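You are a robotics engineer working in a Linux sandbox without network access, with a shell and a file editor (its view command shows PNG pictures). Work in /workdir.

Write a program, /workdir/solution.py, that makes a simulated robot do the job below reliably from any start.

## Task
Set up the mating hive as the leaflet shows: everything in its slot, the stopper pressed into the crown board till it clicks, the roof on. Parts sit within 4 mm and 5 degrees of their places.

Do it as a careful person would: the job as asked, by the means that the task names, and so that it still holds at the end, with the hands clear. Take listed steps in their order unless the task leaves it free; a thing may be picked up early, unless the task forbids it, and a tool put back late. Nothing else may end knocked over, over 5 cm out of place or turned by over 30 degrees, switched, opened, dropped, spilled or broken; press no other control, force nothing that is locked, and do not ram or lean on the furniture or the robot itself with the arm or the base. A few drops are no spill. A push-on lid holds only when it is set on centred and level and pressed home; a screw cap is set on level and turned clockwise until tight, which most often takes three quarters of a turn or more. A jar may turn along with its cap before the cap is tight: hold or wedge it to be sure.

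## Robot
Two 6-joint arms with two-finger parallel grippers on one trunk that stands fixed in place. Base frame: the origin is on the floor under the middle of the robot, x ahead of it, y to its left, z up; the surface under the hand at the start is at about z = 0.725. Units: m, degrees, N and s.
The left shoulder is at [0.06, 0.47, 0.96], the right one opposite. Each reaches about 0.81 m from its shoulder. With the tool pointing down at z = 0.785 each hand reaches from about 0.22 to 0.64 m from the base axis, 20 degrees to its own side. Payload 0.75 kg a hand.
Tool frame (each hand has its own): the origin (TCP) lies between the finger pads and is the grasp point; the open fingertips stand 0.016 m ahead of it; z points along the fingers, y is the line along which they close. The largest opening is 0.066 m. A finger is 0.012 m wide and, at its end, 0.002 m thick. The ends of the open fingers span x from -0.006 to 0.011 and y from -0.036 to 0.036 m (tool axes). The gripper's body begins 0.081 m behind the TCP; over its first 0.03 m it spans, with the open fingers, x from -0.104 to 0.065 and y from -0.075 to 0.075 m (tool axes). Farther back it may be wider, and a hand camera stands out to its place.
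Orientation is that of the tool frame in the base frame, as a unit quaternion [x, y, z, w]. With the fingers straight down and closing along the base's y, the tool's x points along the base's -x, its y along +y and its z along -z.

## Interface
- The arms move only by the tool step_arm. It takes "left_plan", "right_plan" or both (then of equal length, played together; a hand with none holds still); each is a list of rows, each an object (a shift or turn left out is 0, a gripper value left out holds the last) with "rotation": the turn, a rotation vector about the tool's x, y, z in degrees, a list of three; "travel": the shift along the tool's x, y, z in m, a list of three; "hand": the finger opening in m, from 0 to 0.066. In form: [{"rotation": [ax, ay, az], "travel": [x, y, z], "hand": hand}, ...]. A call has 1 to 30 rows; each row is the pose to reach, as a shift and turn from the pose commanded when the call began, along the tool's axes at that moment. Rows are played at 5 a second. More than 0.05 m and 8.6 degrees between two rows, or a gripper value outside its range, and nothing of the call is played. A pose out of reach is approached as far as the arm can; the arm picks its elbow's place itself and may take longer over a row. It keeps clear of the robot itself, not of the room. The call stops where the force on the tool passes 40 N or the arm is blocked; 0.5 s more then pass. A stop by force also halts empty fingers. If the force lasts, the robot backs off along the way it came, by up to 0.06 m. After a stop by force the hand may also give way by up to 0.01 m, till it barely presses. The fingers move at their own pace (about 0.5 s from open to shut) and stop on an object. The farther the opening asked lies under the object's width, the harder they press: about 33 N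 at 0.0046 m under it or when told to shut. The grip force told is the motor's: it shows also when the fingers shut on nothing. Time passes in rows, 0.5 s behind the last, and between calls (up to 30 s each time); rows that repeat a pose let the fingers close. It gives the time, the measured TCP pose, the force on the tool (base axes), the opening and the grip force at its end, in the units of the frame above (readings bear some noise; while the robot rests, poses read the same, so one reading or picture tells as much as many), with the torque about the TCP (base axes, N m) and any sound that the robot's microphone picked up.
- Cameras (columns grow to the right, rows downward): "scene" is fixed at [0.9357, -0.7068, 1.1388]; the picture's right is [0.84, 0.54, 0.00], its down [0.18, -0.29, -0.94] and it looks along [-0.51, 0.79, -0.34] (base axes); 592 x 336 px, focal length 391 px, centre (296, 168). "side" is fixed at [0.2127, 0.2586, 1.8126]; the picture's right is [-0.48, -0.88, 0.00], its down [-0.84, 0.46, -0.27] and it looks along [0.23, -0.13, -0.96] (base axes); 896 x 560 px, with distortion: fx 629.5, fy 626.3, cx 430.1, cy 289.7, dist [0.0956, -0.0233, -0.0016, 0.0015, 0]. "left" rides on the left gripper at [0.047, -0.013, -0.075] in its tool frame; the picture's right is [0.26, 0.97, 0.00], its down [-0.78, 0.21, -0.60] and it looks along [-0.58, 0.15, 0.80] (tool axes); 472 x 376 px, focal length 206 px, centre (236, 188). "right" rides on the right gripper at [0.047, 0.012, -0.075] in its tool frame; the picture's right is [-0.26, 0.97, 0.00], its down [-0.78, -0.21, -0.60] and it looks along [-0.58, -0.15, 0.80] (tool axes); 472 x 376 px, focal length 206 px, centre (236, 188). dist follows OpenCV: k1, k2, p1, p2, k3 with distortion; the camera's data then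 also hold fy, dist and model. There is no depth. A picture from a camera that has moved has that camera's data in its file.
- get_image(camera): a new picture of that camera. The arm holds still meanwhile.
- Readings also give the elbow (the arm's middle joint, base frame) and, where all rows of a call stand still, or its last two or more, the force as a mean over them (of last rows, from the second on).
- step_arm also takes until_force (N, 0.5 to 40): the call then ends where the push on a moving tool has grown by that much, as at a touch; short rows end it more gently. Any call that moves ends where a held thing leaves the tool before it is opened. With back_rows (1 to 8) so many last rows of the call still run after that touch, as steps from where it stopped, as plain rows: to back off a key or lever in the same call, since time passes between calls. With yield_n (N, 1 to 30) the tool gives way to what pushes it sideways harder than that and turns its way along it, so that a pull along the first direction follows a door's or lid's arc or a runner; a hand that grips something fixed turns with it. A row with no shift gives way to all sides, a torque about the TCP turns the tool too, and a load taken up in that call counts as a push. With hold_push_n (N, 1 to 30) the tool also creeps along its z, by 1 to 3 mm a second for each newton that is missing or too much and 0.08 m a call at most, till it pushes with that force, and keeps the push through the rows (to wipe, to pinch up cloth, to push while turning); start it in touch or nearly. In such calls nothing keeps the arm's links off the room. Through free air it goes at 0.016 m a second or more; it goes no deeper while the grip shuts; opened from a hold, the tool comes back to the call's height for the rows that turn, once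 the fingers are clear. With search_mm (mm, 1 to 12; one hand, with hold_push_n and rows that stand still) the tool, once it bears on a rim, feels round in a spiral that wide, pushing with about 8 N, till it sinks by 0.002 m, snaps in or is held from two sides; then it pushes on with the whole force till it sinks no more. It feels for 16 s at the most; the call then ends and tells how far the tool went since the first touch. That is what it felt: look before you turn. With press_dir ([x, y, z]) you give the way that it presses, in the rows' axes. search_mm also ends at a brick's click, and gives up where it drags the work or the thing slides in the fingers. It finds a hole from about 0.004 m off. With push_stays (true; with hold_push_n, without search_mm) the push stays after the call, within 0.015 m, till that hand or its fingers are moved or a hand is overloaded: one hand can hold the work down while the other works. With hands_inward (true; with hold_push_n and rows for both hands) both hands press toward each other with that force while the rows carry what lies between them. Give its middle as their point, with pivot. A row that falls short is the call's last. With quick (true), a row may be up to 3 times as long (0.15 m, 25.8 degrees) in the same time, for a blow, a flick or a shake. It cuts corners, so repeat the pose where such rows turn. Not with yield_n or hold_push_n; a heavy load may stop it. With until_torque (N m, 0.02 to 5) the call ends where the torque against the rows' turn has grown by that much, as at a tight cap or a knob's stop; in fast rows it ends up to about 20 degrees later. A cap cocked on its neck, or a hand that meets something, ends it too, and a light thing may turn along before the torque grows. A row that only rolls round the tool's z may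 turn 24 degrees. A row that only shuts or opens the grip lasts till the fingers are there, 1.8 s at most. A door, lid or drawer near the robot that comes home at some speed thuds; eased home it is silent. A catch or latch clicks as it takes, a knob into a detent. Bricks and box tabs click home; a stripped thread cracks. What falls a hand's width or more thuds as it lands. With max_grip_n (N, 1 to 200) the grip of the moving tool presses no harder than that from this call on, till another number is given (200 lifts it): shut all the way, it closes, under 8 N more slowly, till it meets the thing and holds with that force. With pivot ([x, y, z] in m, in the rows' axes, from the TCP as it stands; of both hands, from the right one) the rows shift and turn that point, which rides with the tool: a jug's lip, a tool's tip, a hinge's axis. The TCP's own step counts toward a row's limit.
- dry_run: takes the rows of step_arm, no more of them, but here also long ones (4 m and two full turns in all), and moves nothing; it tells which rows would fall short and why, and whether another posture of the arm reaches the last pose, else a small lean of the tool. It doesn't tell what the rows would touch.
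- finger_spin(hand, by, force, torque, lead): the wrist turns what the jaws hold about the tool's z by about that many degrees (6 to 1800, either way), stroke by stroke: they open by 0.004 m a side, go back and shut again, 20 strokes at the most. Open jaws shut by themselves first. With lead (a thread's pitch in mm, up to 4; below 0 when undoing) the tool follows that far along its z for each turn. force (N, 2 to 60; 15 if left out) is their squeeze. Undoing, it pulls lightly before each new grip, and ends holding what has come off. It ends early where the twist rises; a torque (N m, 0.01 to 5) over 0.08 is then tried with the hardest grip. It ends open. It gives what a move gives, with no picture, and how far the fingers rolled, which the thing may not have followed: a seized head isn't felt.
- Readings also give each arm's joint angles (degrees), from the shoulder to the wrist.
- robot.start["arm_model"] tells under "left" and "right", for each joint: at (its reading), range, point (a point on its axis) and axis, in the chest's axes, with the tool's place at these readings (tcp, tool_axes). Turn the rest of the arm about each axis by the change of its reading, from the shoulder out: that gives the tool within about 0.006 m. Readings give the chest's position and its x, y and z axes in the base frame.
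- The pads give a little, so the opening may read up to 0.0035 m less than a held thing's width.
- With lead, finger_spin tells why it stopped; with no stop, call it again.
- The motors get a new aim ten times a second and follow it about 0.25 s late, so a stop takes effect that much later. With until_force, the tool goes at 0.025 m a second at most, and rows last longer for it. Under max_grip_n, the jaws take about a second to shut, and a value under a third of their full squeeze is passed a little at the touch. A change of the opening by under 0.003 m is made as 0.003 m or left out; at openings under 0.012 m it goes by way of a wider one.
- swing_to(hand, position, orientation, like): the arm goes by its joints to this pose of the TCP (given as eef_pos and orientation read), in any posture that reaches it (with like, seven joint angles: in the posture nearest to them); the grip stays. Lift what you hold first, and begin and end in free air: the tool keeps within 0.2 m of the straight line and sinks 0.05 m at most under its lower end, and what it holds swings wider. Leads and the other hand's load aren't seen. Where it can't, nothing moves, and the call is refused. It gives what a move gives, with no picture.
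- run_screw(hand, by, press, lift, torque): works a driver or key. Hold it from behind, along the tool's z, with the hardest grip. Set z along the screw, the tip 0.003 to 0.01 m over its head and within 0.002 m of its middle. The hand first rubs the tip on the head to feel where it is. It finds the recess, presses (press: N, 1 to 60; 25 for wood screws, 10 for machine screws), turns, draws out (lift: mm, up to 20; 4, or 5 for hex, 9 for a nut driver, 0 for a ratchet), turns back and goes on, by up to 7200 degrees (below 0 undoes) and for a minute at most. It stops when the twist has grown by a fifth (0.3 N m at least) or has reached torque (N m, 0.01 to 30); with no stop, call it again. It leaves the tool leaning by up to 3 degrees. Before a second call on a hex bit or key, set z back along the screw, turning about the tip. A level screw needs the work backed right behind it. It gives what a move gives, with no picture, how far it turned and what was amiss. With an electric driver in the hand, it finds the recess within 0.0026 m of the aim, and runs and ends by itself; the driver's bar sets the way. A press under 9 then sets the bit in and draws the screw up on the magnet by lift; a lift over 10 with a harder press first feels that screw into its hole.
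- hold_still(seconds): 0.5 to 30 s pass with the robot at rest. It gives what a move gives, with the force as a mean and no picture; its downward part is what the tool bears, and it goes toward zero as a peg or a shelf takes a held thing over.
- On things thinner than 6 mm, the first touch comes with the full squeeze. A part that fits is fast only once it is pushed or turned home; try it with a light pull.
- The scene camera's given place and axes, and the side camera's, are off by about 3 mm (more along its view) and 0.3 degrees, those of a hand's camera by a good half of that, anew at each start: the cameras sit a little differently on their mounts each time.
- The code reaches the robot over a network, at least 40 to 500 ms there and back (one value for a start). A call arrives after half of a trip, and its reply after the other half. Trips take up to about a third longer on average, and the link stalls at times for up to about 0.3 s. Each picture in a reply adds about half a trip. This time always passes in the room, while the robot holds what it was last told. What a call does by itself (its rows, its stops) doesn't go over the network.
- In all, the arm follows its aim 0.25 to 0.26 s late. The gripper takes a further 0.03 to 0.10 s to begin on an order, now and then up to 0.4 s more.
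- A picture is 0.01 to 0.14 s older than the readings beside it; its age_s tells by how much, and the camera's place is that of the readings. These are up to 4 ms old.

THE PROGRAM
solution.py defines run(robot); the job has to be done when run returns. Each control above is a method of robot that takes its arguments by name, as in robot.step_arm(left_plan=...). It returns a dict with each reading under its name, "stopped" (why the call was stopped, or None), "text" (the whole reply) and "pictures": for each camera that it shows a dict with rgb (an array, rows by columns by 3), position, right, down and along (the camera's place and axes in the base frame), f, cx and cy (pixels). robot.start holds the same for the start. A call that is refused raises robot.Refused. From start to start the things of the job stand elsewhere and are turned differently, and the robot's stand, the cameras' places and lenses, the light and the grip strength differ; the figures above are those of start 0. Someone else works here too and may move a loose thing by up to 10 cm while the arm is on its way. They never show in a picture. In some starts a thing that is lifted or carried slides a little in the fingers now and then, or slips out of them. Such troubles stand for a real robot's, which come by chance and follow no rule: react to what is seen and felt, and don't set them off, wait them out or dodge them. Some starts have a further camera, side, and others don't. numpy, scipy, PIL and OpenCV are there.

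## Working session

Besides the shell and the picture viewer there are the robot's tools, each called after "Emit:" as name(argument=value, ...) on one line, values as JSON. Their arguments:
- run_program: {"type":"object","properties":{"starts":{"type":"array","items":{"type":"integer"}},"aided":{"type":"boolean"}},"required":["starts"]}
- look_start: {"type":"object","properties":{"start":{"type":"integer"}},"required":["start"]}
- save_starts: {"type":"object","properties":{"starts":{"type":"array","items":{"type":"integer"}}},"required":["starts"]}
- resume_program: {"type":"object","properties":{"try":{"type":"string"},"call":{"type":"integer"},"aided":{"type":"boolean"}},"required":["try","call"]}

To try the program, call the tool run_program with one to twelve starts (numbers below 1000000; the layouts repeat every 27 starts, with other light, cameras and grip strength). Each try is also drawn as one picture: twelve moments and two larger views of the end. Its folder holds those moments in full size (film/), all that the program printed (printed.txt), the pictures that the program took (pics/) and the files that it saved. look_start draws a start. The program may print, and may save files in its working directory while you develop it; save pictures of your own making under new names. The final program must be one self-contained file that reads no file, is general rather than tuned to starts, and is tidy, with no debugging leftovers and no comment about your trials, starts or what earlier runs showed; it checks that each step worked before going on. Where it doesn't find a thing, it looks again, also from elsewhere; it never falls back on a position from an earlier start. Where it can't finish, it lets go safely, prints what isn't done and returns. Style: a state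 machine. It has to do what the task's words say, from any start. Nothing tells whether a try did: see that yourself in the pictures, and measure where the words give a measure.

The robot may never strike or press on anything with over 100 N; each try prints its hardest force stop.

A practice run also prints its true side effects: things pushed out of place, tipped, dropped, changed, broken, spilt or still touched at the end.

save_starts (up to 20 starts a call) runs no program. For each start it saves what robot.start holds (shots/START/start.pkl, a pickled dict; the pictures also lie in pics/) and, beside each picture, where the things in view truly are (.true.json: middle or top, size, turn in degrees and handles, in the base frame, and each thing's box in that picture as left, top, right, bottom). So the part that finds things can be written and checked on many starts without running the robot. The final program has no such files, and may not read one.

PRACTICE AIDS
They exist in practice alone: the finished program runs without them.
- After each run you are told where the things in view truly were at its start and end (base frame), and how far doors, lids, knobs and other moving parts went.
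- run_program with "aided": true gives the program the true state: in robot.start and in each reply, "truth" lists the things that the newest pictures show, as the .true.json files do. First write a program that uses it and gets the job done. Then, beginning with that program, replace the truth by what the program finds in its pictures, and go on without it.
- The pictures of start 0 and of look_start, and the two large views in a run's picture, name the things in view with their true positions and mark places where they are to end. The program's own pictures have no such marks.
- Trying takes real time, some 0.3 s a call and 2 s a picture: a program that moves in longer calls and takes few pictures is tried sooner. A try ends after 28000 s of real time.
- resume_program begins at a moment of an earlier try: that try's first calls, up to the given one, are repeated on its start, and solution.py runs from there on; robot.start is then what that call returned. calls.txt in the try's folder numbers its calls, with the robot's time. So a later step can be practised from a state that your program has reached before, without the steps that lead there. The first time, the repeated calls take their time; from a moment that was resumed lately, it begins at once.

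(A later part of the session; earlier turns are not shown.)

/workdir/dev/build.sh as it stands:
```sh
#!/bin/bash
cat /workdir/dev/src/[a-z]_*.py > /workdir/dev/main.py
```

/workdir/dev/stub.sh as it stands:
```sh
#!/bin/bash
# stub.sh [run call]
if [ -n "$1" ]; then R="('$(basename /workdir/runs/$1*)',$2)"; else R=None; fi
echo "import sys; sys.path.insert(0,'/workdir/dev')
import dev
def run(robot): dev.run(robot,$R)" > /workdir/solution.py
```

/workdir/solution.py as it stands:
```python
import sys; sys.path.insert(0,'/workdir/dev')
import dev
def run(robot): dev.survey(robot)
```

```bash
cd /workdir/dev; cat src/c_vision.py src/d_search.py
```

```text
# ------------------------------------------------------------------ what is known

class Node:
    """A frame that rides on its parent, or stands in the room if it has none."""

    def __init__(self, name, T=EYE, parent=None):
        self.name, self.T, self.parent, self.slot = name, T, parent, None

    @property
    def world(self):
        return self.T if self.parent is None else self.parent.world @ self.T

    def rides_on(self, other):
        return self is other or (self.parent is not None and self.parent.rides_on(other))

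    def state(self):
        return self.T

    def nudge(self, state, step):
        self.T = state @ step_pose(step)

    def basis(self):
        """The step of this frame for each of its uncertain quantities."""
        return np.eye(6)

    def sway(self, size):
        """The step of this frame in the room, as a function of all uncertain quantities."""
        M = np.zeros((6, size)) if self.parent is None else adjoint(inv(self.T)) @ self.parent.sway(size)
        M[:, self.slot] += self.basis()
        return M


class Belief:
    """The joint covariance of all nodes, six quantities each."""

    def __init__(self):
        self.nodes, self.cov = [], np.zeros((0, 0))

    def reset(self, node, doubt):
        if node.slot is None:
            node.slot = slice(len(self.cov), len(self.cov) + 6)
            self.nodes.append(node)
            self.cov = np.pad(self.cov, (0, 6))
        self.cov[node.slot, :] = self.cov[:, node.slot] = 0
        self.loosen(node, doubt)

    def loosen(self, node, doubt):
        self.cov[node.slot, node.slot] += doubt @ doubt.T

    def relative(self, node, other):
        size = len(self.cov)
        return node.sway(size) - adjoint(inv(node.world) @ other.world) @ other.sway(size)

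    def save(self):
        return [(n, n.parent, n.state()) for n in self.nodes], self.cov.copy()

    def restore(self, saved):
        for node, parent, state in saved[0]:
            node.parent = parent
            node.nudge(state, np.zeros(6))
        self.cov = saved[1].copy()


# ------------------------------------------------------------------ fitting shapes to pictures

def features(rgb):
    """Brightness and two colour ratios, on a logarithmic scale."""
    c = np.log(np.asarray(rgb, np.float32) + 12)
    r, g, b = c[..., 0], c[..., 1], c[..., 2]
    return np.stack([(r + g) * 0.3, (r - g) * 1.2, b - (r + g) / 2], -1)


def colour_fit(seen, expected):
    """1 where the hue and saturation seen agree with those expected, falling to 0."""
    c, e = seen[..., 1:], expected[..., 1:]
    strength = (e * e).sum(-1)
    scale = np.clip((c * e).sum(-1) / (strength + 1e-6), 0.55, 1.35)
    off = ((c - scale[..., None] * e) ** 2).sum(-1)
    return 1 / (1 + (off / (0.02 + 0.03 * strength)) ** 2)


def sample(image, uv):
    uv = uv.astype(np.float32)
    return cv2.remap(image, uv[..., 0], uv[..., 1], cv2.INTER_LINEAR, borderMode=cv2.BORDER_REPLICATE)


def cast(things, o, d):
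    """Distance, material and normal of what each ray meets first."""
    far, material, normal = np.full(len(d), np.inf), np.zeros(len(d), int), np.tile([0.0, 0, 1], (len(d), 1))
    for thing in things:
        T = thing.world
        R = T[:3, :3]
        rays, distance, stuff, n = thing.shape.cast((o - T[:3, 3]) @ R, d @ R)
        nearer = distance < far[rays]
        rays = rays[nearer]
        far[rays], material[rays], normal[rays] = distance[nearer], stuff[nearer], n[nearer] @ R.T
    return far, material, normal


class Picture:
    def __init__(self, data, camera):
        self.camera, self.rgb = camera, data["rgb"]
        self.f = np.array([data["f"], data.get("fy", data["f"])])
        self.centre = np.array([data["cx"], data["cy"]]) - 0.5
        self.distortion = data.get("dist")
        self.size = np.array(self.rgb.shape[1::-1])
        self.soft = cv2.GaussianBlur(self.rgb.astype(np.float32), (0, 0), 0.6)
        self.features = features(self.soft)
        self.hidden = np.zeros(self.rgb.shape[:2], np.uint8)

    def project(self, points):
        local = apply(inv(self.camera.world), points)
        u = local[..., :2] / np.maximum(local[..., 2:], MM)
        if self.distortion is not None:
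            k1, k2, p1, p2 = self.distortion[:4]
            x, y = u[..., 0], u[..., 1]
            r2 = np.minimum(x * x + y * y, 2)
            g = 1 + k1 * r2 + k2 * r2 * r2
            u = np.stack([x * g + 2 * p1 * x * y + p2 * (r2 + 2 * x * x), y * g + p1 * (r2 + 2 * y * y) + 2 * p2 * x * y], -1)
        return u * self.f + self.centre

    def cover(self, hulls, margin, mask=None):
        """Marks the pixels behind convex bodies, given by their corners, as hidden."""
        mask = self.hidden if mask is None else mask
        depth = apply(inv(self.camera.world), hulls)[..., 2]
        for corners, ahead in zip(self.project(hulls), depth):
            if ahead.max() > 0.01:
                outline = cv2.convexHull(np.clip(corners, -3e4, 3e4).astype(np.int32))
                cv2.fillConvexPoly(mask, outline, 1)
                cv2.polylines(mask, [outline], True, 1, 2 * margin)

    def shows(self, uv, border=2):
        inside = np.all((uv >= border) & (uv <= self.size - 1 - border), -1)
        at = np.clip(np.rint(uv), 0, self.size - 1).astype(int)
        return inside & (self.hidden[at[..., 1], at[..., 0]] == 0)


class Outline:
    """The visible edge points of one thing in one picture, with the look of both sides."""

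    def __init__(self, picture, thing, scene, most=350):
        self.picture, self.thing = picture, thing
        T, eye = thing.world, picture.camera.world[:3, 3]
        points, ways = apply(T, thing.shape.points), thing.shape.ways @ T[:3, :3].T
        uv = picture.project(points)
        i = np.flatnonzero(picture.shows(uv) & ((points - eye) @ picture.camera.world[:3, 2] > 0.02))
        ray = unit(points[i] - eye)
        seen = cast(scene, eye, ray)[0] > np.linalg.norm(points[i] - eye, axis=1) - 0.4 * MM
        i, ray = i[seen], ray[seen]
        along = picture.project(points[i] + ways[i] * MM) - uv[i]
        normal = unit(along[:, ::-1] * [-1, 1])
        across = unit(np.cross(ray, ways[i]))
        across *= np.sign(((picture.project(points[i] + across * MM) - uv[i]) * normal).sum(1))[:, None]
        beside = unit(ray + across * np.array([0.25, -0.25, 2, -2])[:, None, None] / picture.f[0])
        far, material, facing = (x.reshape(4, len(i), *x.shape[1:]) for x in cast(scene, eye, beside.reshape(-1, 3)))
        up = np.clip(facing[..., 2:], 0, 1)
        looks = LOOKS[material, 0] * up + LOOKS[material, 1] * (1 - up)
        contrast = np.linalg.norm(looks[0] - looks[1], axis=1)
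        crease = (np.abs((facing[0] * facing[1]).sum(1)) < 0.5) | (np.ptp(np.minimum(far[:2], 9), axis=0) > 0.015)
        crowded = (np.linalg.norm(looks[:2] - looks[2:], axis=2) > 0.12) | ((facing[:2] * facing[2:]).sum(2) < 0.5)
        length = np.minimum(np.linalg.norm(along, axis=1) * Shape.STEP / MM / 3, 1)
        weight = np.where(contrast > 0.12, np.minimum(contrast / 0.5, 1), 0.25 * crease) * length * 0.35 ** crowded.sum(0)
        change = looks[0] - looks[1] + looks[2] - looks[3]
        k = np.flatnonzero(weight > 0.04)
        stride = max(1, len(k) / most)
        k = k[(np.arange(int(len(k) / stride)) * stride).astype(int)]
        self.points, self.normal, self.weight = thing.shape.points[i[k]], normal[k], weight[k] * stride
        self.looks, self.doubt = looks[2:, k], HUE_DOUBT[material[2:, k]]
        self.change, self.signed = unit(change[k]), np.linalg.norm(change[k], axis=1) > 0.24

    def profile(self, reach, pitch):
        """How much each place along each point's normal looks like that edge, and where it is."""
        uv = self.picture.project(apply(self.thing.world, self.points))
        gap, count = int(round(1 / pitch)), int(math.ceil(reach / pitch))
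        t = np.arange(-count - 2 * gap, count + 2 * gap + 1) * pitch
        at = uv[:, None] + t[:, None] * self.normal[:, None]
        seen, light = sample(self.picture.features, at), sample(self.picture.soft, at)
        glare = np.clip((light[..., 0] - 238) / 15, 0, 0.85)

        def aside(values, pixels):
            return values[:, (2 + pixels) * gap:values.shape[1] - (2 - pixels) * gap]

        change = aside(seen, 1) - aside(seen, -1)
        size = np.linalg.norm(change, axis=-1)
        agree = (change * self.change[:, None]).sum(-1) / (size + 1e-6)
        score = np.where(self.signed[:, None], np.clip(agree, 0, 1), 0.8) * size ** 2 / (size ** 2 + 0.006)
        for pixels, look, doubt in zip((2, -2), self.looks, self.doubt[..., None]):
            doubt = np.maximum(doubt, aside(glare, pixels) * (look[:, :1] > GLARING))
            score *= doubt + (1 - doubt) * colour_fit(aside(seen, pixels), look[:, None])
        slope = np.linalg.norm(aside(light, 1) - aside(light, -1), axis=-1)
        before, here, after = slope[:, :-2], slope[:, 1:-1], slope[:, 2:]
        peak = np.pad((here >= before) & (here > after), ((0, 0), (1, 1)))
        fine = np.clip(0.5 * (before - after) / np.minimum(before - 2 * here + after, -1e-6), -0.5, 0.5)
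        shown = self.picture.shows(at, 1)
        return score * peak * aside(shown, 2) * aside(shown, -2), aside(t[None], 0) + np.pad(fine, ((0, 0), (1, 1))) * pitch

    def jacobian(self):
        """Pixels along the normals for a step of the thing."""
        nearby = self.picture.project(apply(self.thing.world, self.points + np.eye(4, 3)[:, None] * 1e-4))
        slope = ((nearby[:3] - nearby[3]) * self.normal).sum(2).T * 1e4
        return np.c_[slope, np.cross(self.points, slope)]


class Fit:
    """Moves the nodes, within their uncertainty, till the things' edges fall on those seen."""
    TRUST = 0.25
    SHAKE = spread(0.15, 0.15, 0.25, 0.05, 0.05, 0.05)

    def __init__(self, belief, pictures, things, scene, tries=3, reach=60):
        self.belief, self.things, self.scene, self.reach = belief, things, scene, reach
        self.pairs = [(p, t) for p in pictures for t in things]
        self.start = [(node, node.state()) for node in belief.nodes]
        self.rng = np.random.default_rng(0)
        self.whiten()
        self.z, self.cov = np.zeros(self.root.shape[1]), np.eye(self.root.shape[1])
        self.draw()
        results = []
        for z in self.guesses(tries):
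            self.set(z)
            self.refine(3.5, 2.2, 1.5)
            self.refine(1.3, 1.0)
            results.append((self.judge(), self.z))
        self.set(max(results, key=lambda r: r[0])[1])
        self.refine(1.0, 0.8)
        self.merit = self.judge()

    def whiten(self):
        """Finds the few independent unit normal quantities that show in the pictures."""
        M = np.array([self.belief.relative(t, p.camera) for p, t in self.pairs])
        scaled = (M * np.array([1, 1, 1, 0.1, 0.1, 0.1])[:, None]).reshape(-1, M.shape[2])
        size, way = np.linalg.eigh(scaled @ self.belief.cov @ scaled.T)
        keep = size > 1e-10
        self.root = self.belief.cov @ scaled.T @ (way[:, keep] / np.sqrt(size[keep]))
        self.steps = dict(zip(self.pairs, M @ self.root))

    def set(self, z):
        self.z, x = z, self.root @ z
        for node, state in self.start:
            node.nudge(state, x[node.slot])

    def draw(self):
        self.lines = [o for o in (Outline(p, t, self.scene) for p, t in self.pairs) if len(o.points) > 2]
        if self.lines:
            self.J = np.vstack([o.jacobian() @ self.steps[o.picture, o.thing] for o in self.lines])
            self.weight = np.concatenate([o.weight for o in self.lines])
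            ends = np.cumsum([0] + [len(o.points) for o in self.lines])
            self.rows = [slice(a, b) for a, b in zip(ends, ends[1:])]

    def profiles(self, reach, pitch=1.0):
        return (np.vstack(x) for x in zip(*(o.profile(reach, pitch) for o in self.lines)))

    def guesses(self, tries, draws=500):
        """Distinct starting points, from random sets of likely edge matches."""
        if not self.lines:
            return [self.z]
        wander = np.linalg.norm(self.J, axis=1)
        reach = int(np.clip(2.5 * np.percentile(wander, 85) + 2, 4, self.reach))
        score, at = self.profiles(reach)
        odds = (score ** 2 * self.weight[:, None] * np.exp(-0.5 * (at / (1.5 * wander[:, None] + 1)) ** 2)).ravel()
        if odds.sum() <= 0:
            return [self.z]
        Z = [self.z[None]]
        for k in (2, 3, 4, 6):
            pick = self.rng.choice(len(odds), (draws, k), p=odds / odds.sum())
            A = self.J[pick // score.shape[1]]
            Z.append((A * np.linalg.solve(A @ A.transpose(0, 2, 1) + 0.7 * np.eye(k), at.ravel()[pick][..., None])).sum(1))
        Z = np.vstack(Z)
        some = self.rng.permutation(len(score))[:300]
        J, weight = self.J[some], self.weight[some] * len(score) / len(some)
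        score, at, rows = score[some].astype(np.float32), at[some], np.arange(len(some))
        apart = np.subtract.outer(*[np.arange(score.shape[1], dtype=np.float32)] * 2)
        for width in (2.5, 1.8, 1.2):
            near = score[:, None, :] * np.exp(-0.5 * (apart / width) ** 2)
            where = np.clip(np.rint(Z @ J.T) + reach, 0, 2 * reach).astype(int)
            value = near.max(2)[rows, where] * weight
            best = np.argsort(0.5 * (Z * Z).sum(1) - self.TRUST * value.sum(1))[:60]
            goal = at[rows, near.argmax(2)[rows, where[best]]]
            WJ = value[best][:, :, None] * J * self.TRUST / width
            Z = np.linalg.solve(WJ.transpose(0, 2, 1) @ J + np.eye(J.shape[1]), (WJ * goal[:, :, None]).sum(1)[..., None])[..., 0]
        out = []
        for z in Z:
            if len(out) < tries and all(np.average((J @ (z - y)) ** 2, weights=weight) > 4 for y in out):
                out.append(z)
        return out

    def matches(self, width):
        score, at = self.profiles(2.5 * width + 1, 0.5 if width < 2 else 1.0)
        near = score * np.exp(-0.5 * (at / width) ** 2)
        rows, k = np.arange(len(near)), near.argmax(1)
        return near[rows, k] * self.weight, at[rows, k]

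    def refine(self, *widths):
        self.draw()
        for width in widths if self.lines else ():
            value, goal = self.matches(width)
            self.stiffness = value * self.TRUST / (0.5 * width) ** 2
            WJ = self.J * self.stiffness[:, None]
            self.set(self.z + np.linalg.solve(WJ.T @ self.J + np.eye(len(self.z)), WJ.T @ goal - self.z))

    def judge(self):
        """Sets for each thing the edge length that should show, and the share of it that does."""
        self.due, found = dict.fromkeys(self.things, 0.0), dict.fromkeys(self.things, 0.0)
        if self.lines:
            value = self.matches(1.0)[0]
            for line, rows in zip(self.lines, self.rows):
                found[line.thing] += value[rows].sum()
                self.due[line.thing] += line.weight.sum()
        self.share = {t: found[t] / (self.due[t] + 1) for t in self.things}
        return self.TRUST * (sum(found.values()) - 0.3 * sum(self.due.values())) - 0.5 * self.z @ self.z

    def keep(self):
        """Narrows the belief by what was seen, allowing for small errors of shape and lens."""
        gain = np.eye(len(self.z))
        for line, rows in zip(self.lines, self.rows) if self.lines else ():
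            J, steps = line.jacobian(), self.steps[line.picture, line.thing]
            told = (J * self.stiffness[rows, None]).T @ J
            shake = adjoint(inv(line.thing.world) @ line.picture.camera.world) @ self.SHAKE
            gain += steps.T @ np.linalg.solve(np.eye(6) + told @ shake @ shake.T, told) @ steps
        self.belief.cov = self.belief.cov - self.root @ (np.eye(len(gain)) - np.linalg.inv(gain)) @ self.root.T


# ------------------------------------------------------------------ searching by colour

FIELD = np.array([(0.16, -0.62), (0.82, 0.62)])


def table_look(picture):
    """The features of the bare table in this picture."""
    x, y = np.meshgrid(np.linspace(0.25, 0.65, 50), np.linspace(-0.55, 0.55, 120))
    points = np.c_[x.ravel(), y.ravel(), np.full(x.size, TABLE)]
    uv = picture.project(points)
    seen = sample(picture.features, uv[None])[0][picture.shows(uv)]
    seen = seen[np.all(np.abs(seen - TABLE_LOOK) < (0.42, 0.17, 0.2), 1)]
    return np.median(seen, 0) if len(seen) > 100 else TABLE_LOOK


def likeness(picture, materials):
    """For each pixel, from 0 to 1, how much it looks like one of the materials."""
    seen = picture.features - (table_look(picture) - TABLE_LOOK).astype(np.float32)
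    best = np.zeros(seen.shape[:2], np.float32)
    for look in [*(x for m in materials for x in (*LOOKS[m], LOOKS[m].mean(0))), TABLE_LOOK]:
        strength = np.linalg.norm(look[1:] - TABLE_LOOK[1:])
        width = np.array([0.2, 0.06 + 0.12 * strength, 0.07 + 0.15 * strength], np.float32)
        like = 1 / (1 + (((seen - look.astype(np.float32)) / width) ** 2).sum(-1) / 4) ** 3
        if look is TABLE_LOOK:
            return best / (best + like + 0.08)
        best = np.maximum(best, like)


def look_alike(shape, materials):
    """Whether a shape shows any colour much like one of the materials. The leaflet shows them all."""
    return shape is LEAFLET or any(np.linalg.norm(LOOKS[a, 0, 1:] - LOOKS[b, 0, 1:]) < 0.45 for a in shape.materials for b in materials)


def scattered(places, scores, count, crowd):
    """The indices of the best places, but of no more than a crowd close together."""
    out = []
    for k in np.argsort(-scores)[:50 * count]:
        if len(out) < count and (np.linalg.norm(places[out] - places[k], axis=1) < 0.06).sum() < crowd:
            out.append(k)
    return out


class Hunt:
    """Finds poses at which the outline of a convex body is filled with its colours, and no more."""
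    WAYS = np.array([(math.cos(a), math.sin(a)) for a in np.arange(0.2, 2 * math.pi, math.pi / 6)], np.float32)

    def __init__(self, pictures, hull, materials, others, rng):
        self.hull, self.rng, self.views = hull, rng, []
        self.middle = (hull.min(0) + hull.max(0)) / 2
        for picture in pictures:
            covered, mistakable = picture.hidden.copy(), picture.hidden.copy()
            for other in others:
                for mask in (covered, mistakable)[:1 + look_alike(other.shape, materials)]:
                    picture.cover(apply(other.world, other.shape.hull)[None], 1, mask)
            like = likeness(picture, materials) * (mistakable == 0)
            shown = (covered == 0) | (like > 0.4)
            self.views.append((picture, np.pad((like - 0.4) * shown, 1), np.pad(shown, 1)))

    def score(self, poses):
        return self.measure(poses)[0]

    def fill(self, T):
        """How much the part of the body that shows, at a pose, has its colours."""
        _, inside, showing = self.measure(T[None])
        return (0.4 * showing + inside)[0] / (showing[0] + 0.1)

    def measure(self, poses):
        total = np.zeros((3, len(poses)))
        for picture, like, shown in self.views:
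            middle = apply(poses, self.middle[None])[:, 0]
            ahead = (middle - picture.camera.world[:3, 3]) @ picture.camera.world[:3, 2] > 0.08
            i = np.flatnonzero(ahead & (np.abs(picture.project(middle) - picture.size / 2) < picture.size * 0.6).all(1))
            uv = picture.project(apply(poses[i], self.hull)).astype(np.float32)
            rim = np.take_along_axis(uv, (uv @ self.WAYS.T).argmax(1)[..., None], 1)
            rim = np.concatenate([rim, (rim + np.roll(rim, 1, 1)) / 2, (rim + 3 * np.roll(rim, 1, 1)) / 4], 1)
            centre = rim.mean(1, keepdims=True)
            out = rim - centre
            band = unit(out) * (2 + 0.06 * np.linalg.norm(out, axis=2, keepdims=True))
            rings = np.stack([centre + out * 0.45, rim - band, rim + 1.3 * band])
            u, v = np.moveaxis(np.clip(rings + 1.5, 0, picture.size + 1).astype(int), -1, 0)
            colour = like[v, u].mean(2)
            inside, showing = (0.4, 0.6) @ colour[:2], (0.4, 0.6) @ shown[v[:2], u[:2]].mean(2)
            total[:, i] += inside - 0.8 * colour[2] * showing, inside, showing
        return total

    def stand(self, places, turns):
        """Poses with the middle over x, y and the lowest corner at z."""
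        poses = np.tile(EYE, (len(places), 1, 1))
        poses[:, :3, :3] = turns
        poses[:, :3, 3] = places - np.c_[(turns @ self.middle)[:, :2], (turns[:, 2] @ self.hull.T).min(1)]
        return poses

    def best(self, rests, tumbled=False, count=4, draws=7000):
        """The likeliest poses, resting on the table in one of the given ways or lying anyhow."""
        rng = self.rng
        places = np.c_[rng.uniform(*FIELD, (draws, 2)), np.full(draws, TABLE)]
        turns = Rotation.from_rotvec(rng.uniform(-math.pi, math.pi, (draws, 1)) * (0, 0, 1)).as_matrix()
        turns = turns @ np.array(rests)[rng.integers(len(rests), size=draws), :3, :3]
        return self.climb(places, turns, tumbled, count)

    def fallen(self, T, draws=15000):
        """The likeliest poses after a fall from the given one, on top of whatever was below."""
        rng, middle = self.rng, apply(T, self.middle)
        places = np.c_[middle[:2] + rng.normal(size=(draws, 2)) * 0.04, rng.uniform(TABLE, min(middle[2], TABLE + 0.14) + MM, draws)]
        turns = Rotation.from_rotvec(rng.normal(size=(draws, 3)) * rng.choice((0.1, 0.4, 1.5), (draws, 1))).as_matrix()
        return self.climb(places, turns @ T[:3, :3], True, 4)

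    def climb(self, places, turns, tumbled, count):
        rng = self.rng
        keep = scattered(places, self.score(self.stand(places, turns)), 40, 10)
        places, turns = places[keep], turns[keep]
        free = np.array([1, 1, tumbled, tumbled, tumbled, 1])
        for size in (1, 1, 0.5, 0.5, 0.25, 0.12) + (0.5, 0.25, 0.12) * tumbled:
            steps = rng.normal(size=(len(places), 30, 6)) * free * size * (0.014, 0.014, 0.008, 0.4, 0.4, 0.4)
            steps[:, 0] = 0
            near = (places[:, None] + steps[..., :3]).reshape(-1, 3)
            near[:, 2] = np.maximum(near[:, 2], TABLE)
            turned = Rotation.from_rotvec(steps[..., 3:].reshape(-1, 3)).as_matrix() @ np.repeat(turns, 30, 0)
            scores = self.score(self.stand(near, turned)).reshape(-1, 30)
            keep = scores.argmax(1) + 30 * np.arange(len(places))
            places, turns, scores = near[keep], turned[keep], scores.max(1)
        poses, out = self.stand(places, turns), []
        for k in np.argsort(-scores):
            if scores[k] > max(0.15, 0.45 * scores.max()) and not any(self.same(poses[k], poses[i]) for i in out):
                out.append(k)
        return list(poses[out][scattered(places[out], scores[out], count, 2)])

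    def same(self, A, B):
        apart = np.linalg.norm(apply(A, self.hull)[:, None] - apply(B, self.hull), axis=2)
        return apart.min(1).mean() < 0.008 + 0.06 * np.ptp(self.hull, axis=0).max()
```

```bash
cd /workdir/dev; cat p3.py world.py pr.sh; ./build.sh; ./stub.sh; cat ../solution.py; ls ../runs | tail -30
```

```text
from world import *
ims=[]
for k in map(int,sys.argv[1:]):
    P,parts=true_world(k); parts=[p for p in parts if p.known]; t0=time.time(); extra=[]; out=[]; st=0
    for i,p in enumerate(parts):
        for _ in range(4):
            pl=P.plan(p)
            if not st or pl.cost>11 and _<3:
                st+=1; c=P.station(parts[i:])
                if c: extra+=[HIVE_BLOCK.moved(P.hive.T)]; P.hive.T=c[3][-1]; out.append('[drag%s%d]'%(c[1].name[0],len(c[3]))); pl=P.plan(p)
            if pl.push:
                out.append('[push%s %.1f]'%(pl.arm.name[0],pl.cost)); out.append('w%d h%d'%(pl.push.weight,pl.push.heading)); extra+=[p.boxes(),gripper(0).moved(pl.push.first)]; p.T=pl.push.last@inv(pl.push.first)@p.T
            else: break
        if not i: ims.append(topmap(P,extra,380)); cv2.putText(ims[-1],str(k),(5,20),0,.7,(255,255,255),2)
        out.append('%4.1f%s'%(pl.cost,pl.arm.name[0] if pl.arm else '?')); p.known=False
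    print('%2d'%k,' '.join(out),'%.1fs'%(time.time()-t0),flush=True)
save('a%s.png'%sys.argv[1],sheet(ims,3))
import sys; sys.path.insert(0,'/workdir/dev')
from scipy.spatial import ConvexHull
from main import *
from common import truth, start, save, sheet
import time
np.set_printoptions(precision=2,suppress=True,linewidth=200)
NAMES={'mating hive':HIVE,'fondant feeder':FEEDER,'comb frame':FRAME,'queen excluder':EXCLUDER,'crown board':CROWN,'hive roof':ROOF,'stopper':STOPPER,'slide holder':HOLDER,'frame holder':RACK,'entrance slide':SLIDE,'leaflet':LEAFLET}
def true_pose(t):
    R=rz(t['yaw'])
    if t['name']=='entrance slide':
        if abs(t['tilt']-64)<2: return pose([*t['centre'][:2],TABLE])@R@shift(0,22,0)@rx(64)
        return pose(t['centre'])@R@rx(t['tilt'])@shift(0,7.3,-28)
    if t['name']=='leaflet': return pose([*t['centre'][:2],TABLE])@R@shift(0,-96,0)@rx(-28)
    T=pose([*t['centre'][:2],t['foot_top_z'][0]])@R
    return T@shift(0,11,0) if t['name']=='mating hive' else T
class FakeRobot:
    def __init__(s,k): s.start=start(k)
def layout(k):
    tr={}
    for kk in (k+27,k):
        if kk<40:
            for t in truth(kk):
                if t['name'] in NAMES and not any(np.linalg.norm(np.subtract(t['centre'],u['centre']))<.015 for u in tr.get(t['name'],[])): tr.setdefault(t['name'],[]).append(t)
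    return tr
def true_world(k):
    B=Belief(); r=FakeRobot(k); arms=[Arm(s,r,B,None) for s in('left','right')]
    hive=make_hive(); parts=make_parts(); things=[hive,*parts,Thing('frame holder',RACK),Thing('slide holder',HOLDER),Thing('leaflet',LEAFLET)]
    tr=layout(k)
    for t in things:
        n=t.name if not t.name.startswith('comb') else 'comb frame'
        if tr.get(n): t.T=true_pose(tr[n].pop(0)); t.known=True
    P=Planner(arms,hive,things,np.random.default_rng(0)); P.searching=False; P.ground=np.vstack([apply(t.world,t.shape.hull)[:,:2] for t in things if t.known]); return P,parts
def topmap(P,extra=(),k=430):
    im=np.full((int(.75*k),int(1.3*k),3),60,np.uint8)
    def px(p): return np.stack([(.65-p[...,1])*k,(.85-p[...,0])*k],-1).astype(np.int32)
    col={'mating':(230,200,60),'entran':(255,60,60),'queen ':(60,200,90),'fondan':(240,240,240),'comb f':(250,230,180),'crown ':(200,160,110),'stoppe':(255,160,60),'hive r':(60,150,160),'frame ':(130,90,60),'slide ':(170,120,80),'leafle':(200,200,200)}
    for t in sorted([t for t in P.things if t.known],key=lambda t:t.centre()[2]):
        for c in t.boxes().corners(): cv2.fillConvexPoly(im,cv2.convexHull(px(c)),col[t.name[:6]])
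    for B in extra:
        for c in B.corners(): cv2.polylines(im,[cv2.convexHull(px(c))],True,(255,0,255),1)
    for a in P.arms: cv2.circle(im,tuple(map(int,px(a.shoulder))),int(.58*k),(100,100,255),1)
    return im
#!/bin/bash
# pr.sh RUNPREFIX [from to] : the printed log, tidied
d=$(ls -d /workdir/runs/$1* | head -1); f=$d/log.txt; [ -f $f ] || f=$d/printed.txt
sed -E 's/stops so far: [0-9]+(, the hardest at [0-9]+ N)?( \| )?//' $f | grep -v -E '^ +\[[0-9]+\] *$' | awk -v a=${2:-0} -v b=${3:-99999} '{ if (match($0,/^ *[0-9]+ +[0-9]+s/)) n=$1; if (n+0>=a && n+0<=b) print }' | cut -c1-${4:-200}
import sys; sys.path.insert(0,'/workdir/dev')
import dev
def run(robot): dev.run(robot,None)
021_start7
022_start7
023_start20
023_start6
023_start8
024_start6
025_start2
025_start4
025_start5
025_start6
026_start27
026_start28
026_start29
026_start30
026_start31
026_start32
026_start33
026_start34
026_start35
026_start36
026_start37
026_start38
027_start39
027_start40
027_start41
027_start42
027_start43
027_start44
027_start45
027_start46
```

Emit:
run_program(starts=[7,8,2,4], aided=true)

```text
start 7: the program ran to its end; ended at 1227 s after 710 calls; force stops 1, the hardest at 44 N; side effects: none; picture: runs/028_start7/film.png
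truly, at the start (base frame, m): mating hive middle [0.401, 0.02, 0.784], turned 174.0 degrees; fondant feeder middle [0.278, -0.131, 0.773], turned -116.0 degrees; comb frame middle [0.441, -0.148, 0.781], turned -76.0 degrees; comb frame middle [0.451, -0.191, 0.781], turned -76.0 degrees; comb frame middle [0.462, -0.234, 0.781], turned -76.0 degrees; comb frame middle [0.473, -0.276, 0.781], turned -76.0 degrees; queen excluder middle [0.482, -0.315, 0.786], turned -76.0 degrees; entrance slide middle [0.392, -0.393, 0.73], turned 13.0 degrees; crown board middle [0.502, 0.337, 0.736], turned -86.0 degrees; hive roof middle [0.336, 0.306, 0.758], turned -90.0 degrees; stopper middle [0.632, -0.207, 0.736], turned -119.0 degrees; frame holder middle [0.461, -0.229, 0.738], turned -76.0 degrees; slide holder middle [0.31, -0.25, 0.741], turned 0.0 degrees; leaflet middle [0.712, 0.114, 0.858], turned -83.0 degrees
truly, at the end (base frame, m): mating hive middle [0.405, 0.022, 0.784], turned 174.0 degrees; fondant feeder middle [0.326, 0.02, 0.785], turned -5.0 degrees; comb frame middle [0.42, 0.01, 0.793], turned -6.0 degrees; comb frame middle [0.384, 0.013, 0.793], turned -6.0 degrees; comb frame middle [0.454, 0.006, 0.793], turned -6.0 degrees; comb frame middle [0.488, 0.003, 0.793], turned 174.0 degrees; queen excluder middle [0.358, 0.016, 0.786], turned -6.0 degrees; entrance slide middle [0.452, 0.085, 0.765], turned 174.0 degrees; crown board middle [0.405, 0.012, 0.848], turned -6.0 degrees; hive roof middle [0.404, 0.011, 0.862], turned 174.0 degrees; stopper middle [0.405, 0.012, 0.848], turned -52.0 degrees; slide holder middle [0.31, -0.25, 0.741], turned 0.0 degrees; frame holder middle [0.461, -0.229, 0.738], turned -76.0 degrees
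Trouble: the right arm was stopped: stopped in row 5 (right hand): the x1; Trouble: the stopper did not click x2; The hive is set up x1 |  710  1227s END placed ['slide', 'exclud', 'feeder', 'fr1', 'fr2', 'fr3', 'fr4', 'board', 'stoppe', 'roof'] real 738s

start 8: the program ran to its end; ended at 1302 s after 602 calls; force stops 1, the hardest at 40 N; side effects: none; picture: runs/028_start8/film.png
truly, at the start (base frame, m): mating hive middle [0.374, 0.144, 0.784], turned -161.0 degrees; fondant feeder middle [0.265, -0.043, 0.773], turned -74.0 degrees; comb frame middle [0.435, -0.038, 0.781], turned -94.0 degrees; comb frame middle [0.432, -0.082, 0.781], turned -94.0 degrees; comb frame middle [0.429, -0.126, 0.781], turned -94.0 degrees; comb frame middle [0.426, -0.17, 0.781], turned -94.0 degrees; queen excluder middle [0.424, -0.21, 0.786], turned -94.0 degrees; entrance slide middle [0.258, -0.318, 0.73], turned -104.0 degrees; crown board middle [0.459, 0.429, 0.736], turned 82.0 degrees; hive roof middle [0.281, 0.457, 0.758], turned -84.0 degrees; stopper middle [0.421, -0.33, 0.736], turned 58.0 degrees; frame holder middle [0.43, -0.121, 0.738], turned -94.0 degrees; slide holder middle [0.31, -0.15, 0.741], turned 0.0 degrees
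truly, at the end (base frame, m): mating hive middle [0.346, 0.099, 0.784], turned 173.0 degrees; fondant feeder middle [0.267, 0.096, 0.785], turned 173.0 degrees; comb frame middle [0.361, 0.086, 0.793], turned -7.0 degrees; comb frame middle [0.325, 0.091, 0.793], turned -7.0 degrees; comb frame middle [0.394, 0.081, 0.793], turned -7.0 degrees; comb frame middle [0.429, 0.079, 0.793], turned 173.0 degrees; queen excluder middle [0.3, 0.093, 0.786], turned -7.0 degrees; entrance slide middle [0.394, 0.161, 0.765], turned 173.0 degrees; crown board middle [0.344, 0.089, 0.848], turned 173.0 degrees; hive roof middle [0.346, 0.087, 0.862], turned -7.0 degrees; stopper middle [0.344, 0.089, 0.848], turned -118.0 degrees; slide holder middle [0.31, -0.15, 0.741], turned 0.0 degrees
Trouble: the right arm was stopped: stopped in row 6 (right hand): the x1; The hive is set up x1 |  602  1302s END placed ['slide', 'exclud', 'feeder', 'fr1', 'fr2', 'fr3', 'fr4', 'board', 'stoppe', 'roof'] real 717s

start 2: the program ran to its end; ended at 1419 s after 651 calls; force stops 1, the hardest at 40 N; side effects: none; picture: runs/028_start2/film.png
truly, at the start (base frame, m): mating hive middle [0.464, 0.133, 0.784], turned -85.0 degrees; fondant feeder middle [0.312, 0.093, 0.773], turned 165.0 degrees; comb frame middle [0.472, -0.036, 0.781], turned -91.0 degrees; comb frame middle [0.472, -0.08, 0.781], turned -91.0 degrees; comb frame middle [0.471, -0.124, 0.781], turned -91.0 degrees; comb frame middle [0.47, -0.168, 0.781], turned -91.0 degrees; queen excluder middle [0.469, -0.208, 0.786], turned -91.0 degrees; entrance slide middle [0.295, -0.013, 0.73], turned -178.0 degrees; crown board middle [0.491, 0.477, 0.736], turned 93.0 degrees; hive roof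 middle [0.287, 0.417, 0.758], turned -80.0 degrees; stopper middle [0.313, -0.24, 0.736], turned -75.0 degrees; slide holder middle [0.31, -0.15, 0.741], turned 0.0 degrees; frame holder middle [0.471, -0.12, 0.738], turned -91.0 degrees
truly, at the end (base frame, m): mating hive middle [0.465, 0.134, 0.784], turned -86.0 degrees; fondant feeder middle [0.483, 0.055, 0.785], turned -85.0 degrees; comb frame middle [0.476, 0.15, 0.793], turned -86.0 degrees; comb frame middle [0.478, 0.114, 0.793], turned 94.0 degrees; comb frame middle [0.472, 0.183, 0.793], turned -86.0 degrees; comb frame middle [0.47, 0.219, 0.793], turned -86.0 degrees; queen excluder middle [0.48, 0.089, 0.786], turned 94.0 degrees; entrance slide middle [0.395, 0.169, 0.765], turned -86.0 degrees; crown board middle [0.476, 0.135, 0.848], turned -86.0 degrees; hive roof middle [0.475, 0.134, 0.862], turned 94.0 degrees; slide holder middle [0.31, -0.15, 0.741], turned 0.0 degrees
Trouble: the left arm was stopped: stopped in row 7 (left hand): the h x1; Trouble: the right arm was stopped: stopped in row 5 (right hand): the x1; The hive is set up x1 |  651  1419s END placed ['slide', 'exclud', 'feeder', 'fr1', 'fr2', 'fr3', 'fr4', 'board', 'stoppe', 'roof'] real 806s

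start 4: the program ran to its end; ended at 1086 s after 525 calls; force stops 0; side effects: none; picture: runs/028_start4/film.png
truly, at the start (base frame, m): mating hive middle [0.39, 0.046, 0.784], turned -74.0 degrees; fondant feeder middle [0.261, -0.139, 0.773], turned -81.0 degrees; comb frame middle [0.468, -0.153, 0.781], turned -102.0 degrees; comb frame middle [0.459, -0.196, 0.781], turned -102.0 degrees; comb frame middle [0.449, -0.239, 0.781], turned -102.0 degrees; comb frame middle [0.44, -0.282, 0.781], turned -102.0 degrees; queen excluder middle [0.431, -0.321, 0.786], turned -102.0 degrees; entrance slide middle [0.236, -0.269, 0.734], turned 172.0 degrees; crown board middle [0.551, 0.346, 0.736], turned -61.0 degrees; hive roof middle [0.32, 0.356, 0.758], turned 84.0 degrees; stopper middle [0.428, -0.425, 0.736], turned 171.0 degrees; frame holder middle [0.45, -0.234, 0.738], turned -102.0 degrees; slide holder middle [0.268, -0.293, 0.741], turned -22.0 degrees; leaflet middle [0.681, -0.043, 0.858], turned -87.0 degrees
truly, at the end (base frame, m): mating hive middle [0.334, -0.01, 0.784], turned -175.0 degrees; fondant feeder middle [0.256, -0.027, 0.785], turned -175.0 degrees; comb frame middle [0.35, -0.019, 0.793], turned -175.0 degrees; comb frame middle [0.315, -0.022, 0.793], turned -175.0 degrees; comb frame middle [0.385, -0.016, 0.793], turned -175.0 degrees; comb frame middle [0.42, -0.013, 0.793], turned 5.0 degrees; queen excluder middle [0.289, -0.025, 0.786], turned -175.0 degrees; entrance slide middle [0.369, 0.061, 0.765], turned -175.0 degrees; crown board middle [0.335, -0.021, 0.848], turned -175.0 degrees; hive roof middle [0.335, -0.02, 0.862], turned -175.0 degrees; stopper middle [0.335, -0.021,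 0.848], turned 145.0 degrees; slide holder middle [0.272, -0.298, 0.741], turned -28.0 degrees; frame holder middle [0.45, -0.234, 0.738], turned -102.0 degrees
Trouble: the entrance slide is not between the fingers x1; The hive is set up x1 |  525  1086s END placed ['slide', 'exclud', 'feeder', 'fr1', 'fr2', 'fr3', 'fr4', 'board', 'stoppe', 'roof'] real 674s
```

```bash
cd /workdir/dev; for r in 028_start7 028_start8 028_start2 028_start4; do echo == $r; ./pr.sh $r 0 9999 230 | grep -B7 -A3 -E "^Trouble|thud" | cut -c1-230; done
```

```text
== 028_start7
 493   865s match rl stoppe 0.48/26 hive 0.62/450 board 0.60/314 | off [ 2.9 -2.  39.4] [ 0.3  0.1 -0.2]  0.7s stoppe[ 0. -0.  0.] y+29 t0/2 hive[ 1.  0. -0.] y+0 t0/0
 497   873s    lower True [0.1 0.8 0.5] miss 0.8 F [-0.2 -0.9  2. ]
 499   873s match rl stoppe 0.28/26 hive 0.60/378 board 0.59/285 | off [ 0.2 -1.3 10.2] [-1.1  0.   0.1]  0.5s stoppe[1. 0. 0.] y+30 t1/3 hive[ 1.  0. -0.] y+0 t0/0
 504   881s    lower True [ 0.3  0.7 -0.5] miss 1.0 F [2.8 2.7 8. ]
 506   881s match rl stoppe 0.52/15 hive 0.62/356 board 0.65/272 | off [ 0.  -1.3  1.2] [-2.3  0.3 -0.3]  0.6s stoppe[ 2.  1. -1.] y+29 t2/1 hive[ 2.  1. -0.] y+1 t0/0
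 513   890s match rl stoppe 0.59/44 hive 0.63/472 board 0.59/265 | off [-0.4 -1.3  1.4] [-2.3  0.6 -0.3]  0.8s stoppe[ 2.  1. -1.] y+29 t2/0 hive[ 1.  1. -0.] y+0 t0/0
   [521] stopped in row 5 (right hand): the force on the tool passed its limit at 44 N (the readings are from after the stop); the commanded pose is now the measured one
Trouble: the right arm was stopped: stopped in row 5 (right hand): the force on the tool passed its limit at 44 N (the readings are from after the stop); the commanded pose is now the measured one
Taking the stopper
 523   910s take left stopper tilt 13 q [ -50.   43.   63.  -10.   65. -131.] w 26.0
 527   919s match l hive 0.62/251 board 0.44/114 slide 0.63/7 stoppe 0.35/8 | off [ 1.6 -0.9  1.4] [-2.3  0.7 -0.3]  0.5s hive[-0. -0. -0.] y+0 t0/0 board[-0. -1.  0.] y+1 t1/0
--
 542   942s match l stoppe 0.33/12  0.1s stoppe[-3. -2.  0.] y+45 t4/20
 547   950s match lr stoppe 0.37/18 hive 0.62/489 board 0.63/297 | off [ 0.4 -1.7 37.3] [-3.8  0.5 -0.1]  0.8s stoppe[-2. -2.  0.] y+45 t4/18 hive[-0. -2. -0.] y+1 t0/0
 549   955s    lower True [-0.7  0.6 -1.9] miss 1.2 F [ 0.6 -1.6  1.9]
 551   955s match lr stoppe 0.46/14 hive 0.65/402 board 0.67/231 | off [ 1.  -0.7  6.7] [ 1.4  0.3 -0.2]  0.7s stoppe[-1. -3. -1.] y+44 t1/17 hive[-0. -3. -0.] y+0 t0/0
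 556   964s    lower True [-0.2 -0.3  0.3] miss 0.5 F [-0.5 -0.4  3.1]
 558   964s match lr stoppe 0.46/10 hive 0.65/383 board 0.65/241 | off [-0.5 -0.8  2.4] [0.4 0.1 0.2]  0.6s stoppe[-2. -4. -1.] y+45 t0/16 hive[-0. -4. -0.] y+0 t0/0
 565   974s match lr stoppe 0.24/23 hive 0.61/490 board 0.62/245 | off [-1.6  0.1  2.5] [0.9 0.6 0.4]  0.8s stoppe[-1. -5.  3.] y+52 t1/42 hive[-2. -4. -0.] y+0 t0/0
Trouble: the stopper did not click
Taking the stopper
 576   995s take left stopper tilt 16 q [-55.  39.  70.   6.  56. 157.] w 26.0
 581  1011s match l hive 0.70/183 board 0.58/118 slide 0.66/11 stoppe 0.36/8 | off [ 0.  -0.4  2.5] [0.9 0.7 0.4]  0.7s hive[-2. -5. -0.] y+0 t0/0 board[-2. -3.  2.] y+0 t1/0
--
 593  1029s match l stoppe 0.09/18  0.1s stoppe[-2. -4.  2.] y+58 t1/42
 597  1034s match lr stoppe 0.07/22 hive 0.73/335 board 0.57/231 | off [-1.6 -0.1 38.4] [0.2 0.3 0. ]  0.7s stoppe[-3. -4.  2.] y+58 t0/41 hive[-1. -4. -0.] y-0 t0/0
 600  1040s    lower True [ 0.   1.  -0.4] miss 1.0 F [-3.   4.4 -0.8]
 602  1040s match lr stoppe 0.06/18 hive 0.74/316 board 0.60/204 | off [-1.1 -2.   9.2] [-0.1 -0.1  0. ]  0.7s stoppe[-3. -4.  1.] y+57 t0/40 hive[-1. -4. -0.] y-0 t0/0
 604  1045s    lower True [-0.3 -0.4  0.9] miss 0.6 F [-1.2  1.7  2.2]
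 606  1045s match lr stoppe 0.12/9 hive 0.73/313 board 0.64/193 | off [-1.3 -0.6  2.9] [0.3 0.2 0.2]  0.6s stoppe[-3. -3.  2.] y+57 t0/40 hive[-2. -4. -0.] y-0 t0/0
 613  1054s match lr stoppe 0.24/35 hive 0.70/369 board 0.61/233 | off [-0.2 -0.7  2. ] [0.4 0.2 0.2]  0.7s stoppe[-5. -3.  2.] y+55 t0/43 hive[-3. -4. -0.] y-0 t0/0
Trouble: the stopper did not click
Taking the stopper
 623  1074s take right stopper tilt 15 q [ 52.  45.  59.   8.  64. -35.] w 26.0
 627  1087s match r hive 0.60/238 board 0.60/168 stoppe 0.26/22 | off [0.9 2.  1.7] [0.3 0.5 0.3]  0.5s hive[ 0. -2. -0.] y+0 t0/0 board[ 1. -1.  0.] y+0 t1/0
== 028_start8
 496  1080s match rl stoppe 0.44/45 hive 0.58/536 board 0.58/310 | off [ 1.6  0.7 31.5] [-0.2 -0.3  0.1]  0.7s stoppe[ 2. -1.  1.] y+87 t0/1 hive[ 2. -0.  0.] y+0 t0/0
 498  1086s    lower True [0.3 0.3 0.3] miss 0.5 F [ 4.3  8.2 -0.2]
 500  1086s match rl stoppe 0.26/26 hive 0.62/494 board 0.63/317 | off [-0.4  0.3 10.5] [ 0.2 -0.  -0.1]  0.8s stoppe[ 3. -0.  1.] y+87 t0/1 hive[3. 0. 0.] y+0 t0/0
 501  1090s    lower True [0.4 0.6 0. ] miss 0.9 F [3.2 4.6 7. ]
 503  1090s match rl stoppe 0.52/15 hive 0.60/450 board 0.59/280 | off [-0.8 -0.4  1.2] [-1.   0.3 -0.2]  0.7s stoppe[ 4.  0. -1.] y+87 t1/1 hive[3. 1. 0.] y+0 t0/0
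 510  1102s match rl stoppe 0.52/44 hive 0.60/612 board 0.56/287 | off [-0.4 -0.4  1.5] [-1.2  0.2 -0.2]  0.8s stoppe[ 3.  0. -0.] y+88 t1/0 hive[3. 1. 0.] y+0 t0/0
   [518] stopped in row 6 (right hand): the force on the tool passed its limit at 40 N (the readings are from after the stop); the commanded pose is now the measured one
Trouble: the right arm was stopped: stopped in row 6 (right hand): the force on the tool passed its limit at 40 N (the readings are from after the stop); the commanded pose is now the measured one
Taking the stopper
 520  1126s take left stopper tilt 1 q [-54.  31.  83.   1.  67.  73.] w 26.0
 525  1140s match l hive 0.60/295 board 0.60/205 stoppe 0.21/11 | off [2.  0.3 1.5] [-1.4  0.3 -0.3]  0.7s hive[4. 0. 0.] y+0 t0/0 board[ 3.  0. -1.] y+1 t1/0
== 028_start2
 447   995s take left crown board tilt 0 q [ -5.  36. 100.   0.  44. -99.] w 17.0
 449  1002s match l roof 0.50/172 board 0.63/265  0.2s roof[ 2. -2. -0.] y+0 t0/0 board[1. 0. 0.] y+1 t0/0
 452  1007s match l board 0.61/225  0.2s board[-1.  0.  0.] y+1 t0/0
 454  1013s    lower True [ 0.5 -0.3  1. ] miss 0.7 F [-2.9  0.4  1.5]
 455  1014s    width 17.3
 458  1019s match l board 0.63/162  0.2s board[-1.  1. -1.] y+1 t0/0
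   [460] stopped in row 7 (left hand): the held thing left the tool; the commanded pose is now the measured one
Trouble: the left arm was stopped: stopped in row 7 (left hand): the held thing left the tool; the commanded pose is now the measured one
 464  1034s match l roof 0.59/233  0.2s hive[-0.  0.  0.] y+1 t0/0 roof[-1. -4. -0.] y+1 t0/0
 466  1038s match l roof 0.61/212  0.2s hive[-0.  0.  0.] y+1 t0/0 roof[-3.  0. -0.] y+1 t0/0
 466  1038s spot crown board 2 True 0.67/366 [0.51 0.44 0.74] 2.4s board[-3.  3.  1.] y+1 t0/0
--
 522  1160s match rl stoppe 0.54/60 hive 0.55/424 board 0.47/300 | off [ 3.  -2.  31.7] [-0.2 -0.6 -0.2]  0.8s stoppe[1. 2. 1.] y-2 t1/1 hive[1. 1. 0.] y+1 t0/0
 531  1179s    lower True [-0.9  0.5  0.4] miss 1.0 F [-3.3 -3.7  1. ]
 533  1179s match rl stoppe 0.48/58 hive 0.57/393 board 0.42/247 | off [ 0.8 -2.  10.2] [-0.5 -0.6  0.3]  0.5s stoppe[1. 2. 0.] y-6 t1/2 hive[1. 1. 0.] y+1 t0/0
 539  1191s    lower True [-0.8 -0.   0.1] miss 0.9 F [ 1.2  2.8 -2.7]
 541  1191s match rl stoppe 0.60/33 hive 0.56/406 board 0.43/250 | off [ 0.7 -1.2  3.1] [-0.4  0.6  0. ]  0.7s stoppe[-0.  1.  0.] y-5 t1/2 hive[ 0. -0.  0.] y+1 t0/0
 548  1203s match rl stoppe 0.58/69 hive 0.56/485 board 0.55/326 | off [ 0.8 -0.6  2.3] [-0.3  0.3  0.1]  0.8s stoppe[0. 1. 0.] y-18 t0/0 hive[-0.  1.  0.] y+0 t0/0
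   [559] stopped in row 5 (right hand): the force on the tool passed its limit at 40 N (the readings are from after the stop); the commanded pose is now the measured one
Trouble: the right arm was stopped: stopped in row 5 (right hand): the force on the tool passed its limit at 40 N (the readings are from after the stop); the commanded pose is now the measured one
Taking the stopper
 561  1232s take left stopper tilt 0 q [-39.  43.  61.   0.  76.  46.] w 26.0
 566  1248s match l hive 0.55/169 leafle 0.66/101 board 0.54/99 slide 0.38/13 stoppe 0.22/11 | off [ 1.4 -0.1  2.4] [-0.4  0.5  0.1]  0.8s hive[0. 1. 0.] y+0 t0/0
== 028_start4
  67   230s match r hive 0.57/272 roof 0.11/2 holder 0.58/27 feeder 0.71/127 holder 0.60/113 exclud 0.56/11  0.6s hive[-1.  4.  0.] y+1 t0/0 roof[-4.  0. -0.] y+0 t0/0
  67   230s spot entrance slide 2 True 0.57/140 [ 0.27 -0.21  0.73] 4.6s slide[3. 3. 0.] y+1 t81/81
Taking the entrance slide
  67   230s take right entrance slide tilt 14 q [ 42.  24. 129.  32.  26. 133.] w 54.4
  69   239s match r holder 0.60/124 feeder 0.77/175 holder 0.63/137 slide 0.47/91 exclud 0.30/24 fr4 0.56/20  0.6s holder[3. 4. 0.] y+0 t0/0 feeder[1. 3. 0.] y+1 t0/0
  71   242s match r slide 0.43/190  0.1s slide[ 2.  2. -1.] y+1 t81/81
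  73   247s    lower True [ 0.2 -0.  -1.3] miss 0.5 F [-2.5 -1.8  1.3]
Trouble: the entrance slide is not between the fingers
Taking the entrance slide
  78   257s take right entrance slide tilt 9 q [ 50.  22. 131.   0.  18. 160.] w 58.7
  80   259s match r holder 0.68/150 feeder 0.81/129 holder 0.62/136 slide 0.48/102 exclud 0.06/3 fr3 0.69/10 fr4 0.57/46  0.7s holder[1. 4. 0.] y+0 t0/0 feeder[-1.  4.  0.] y+0 t0/0
```

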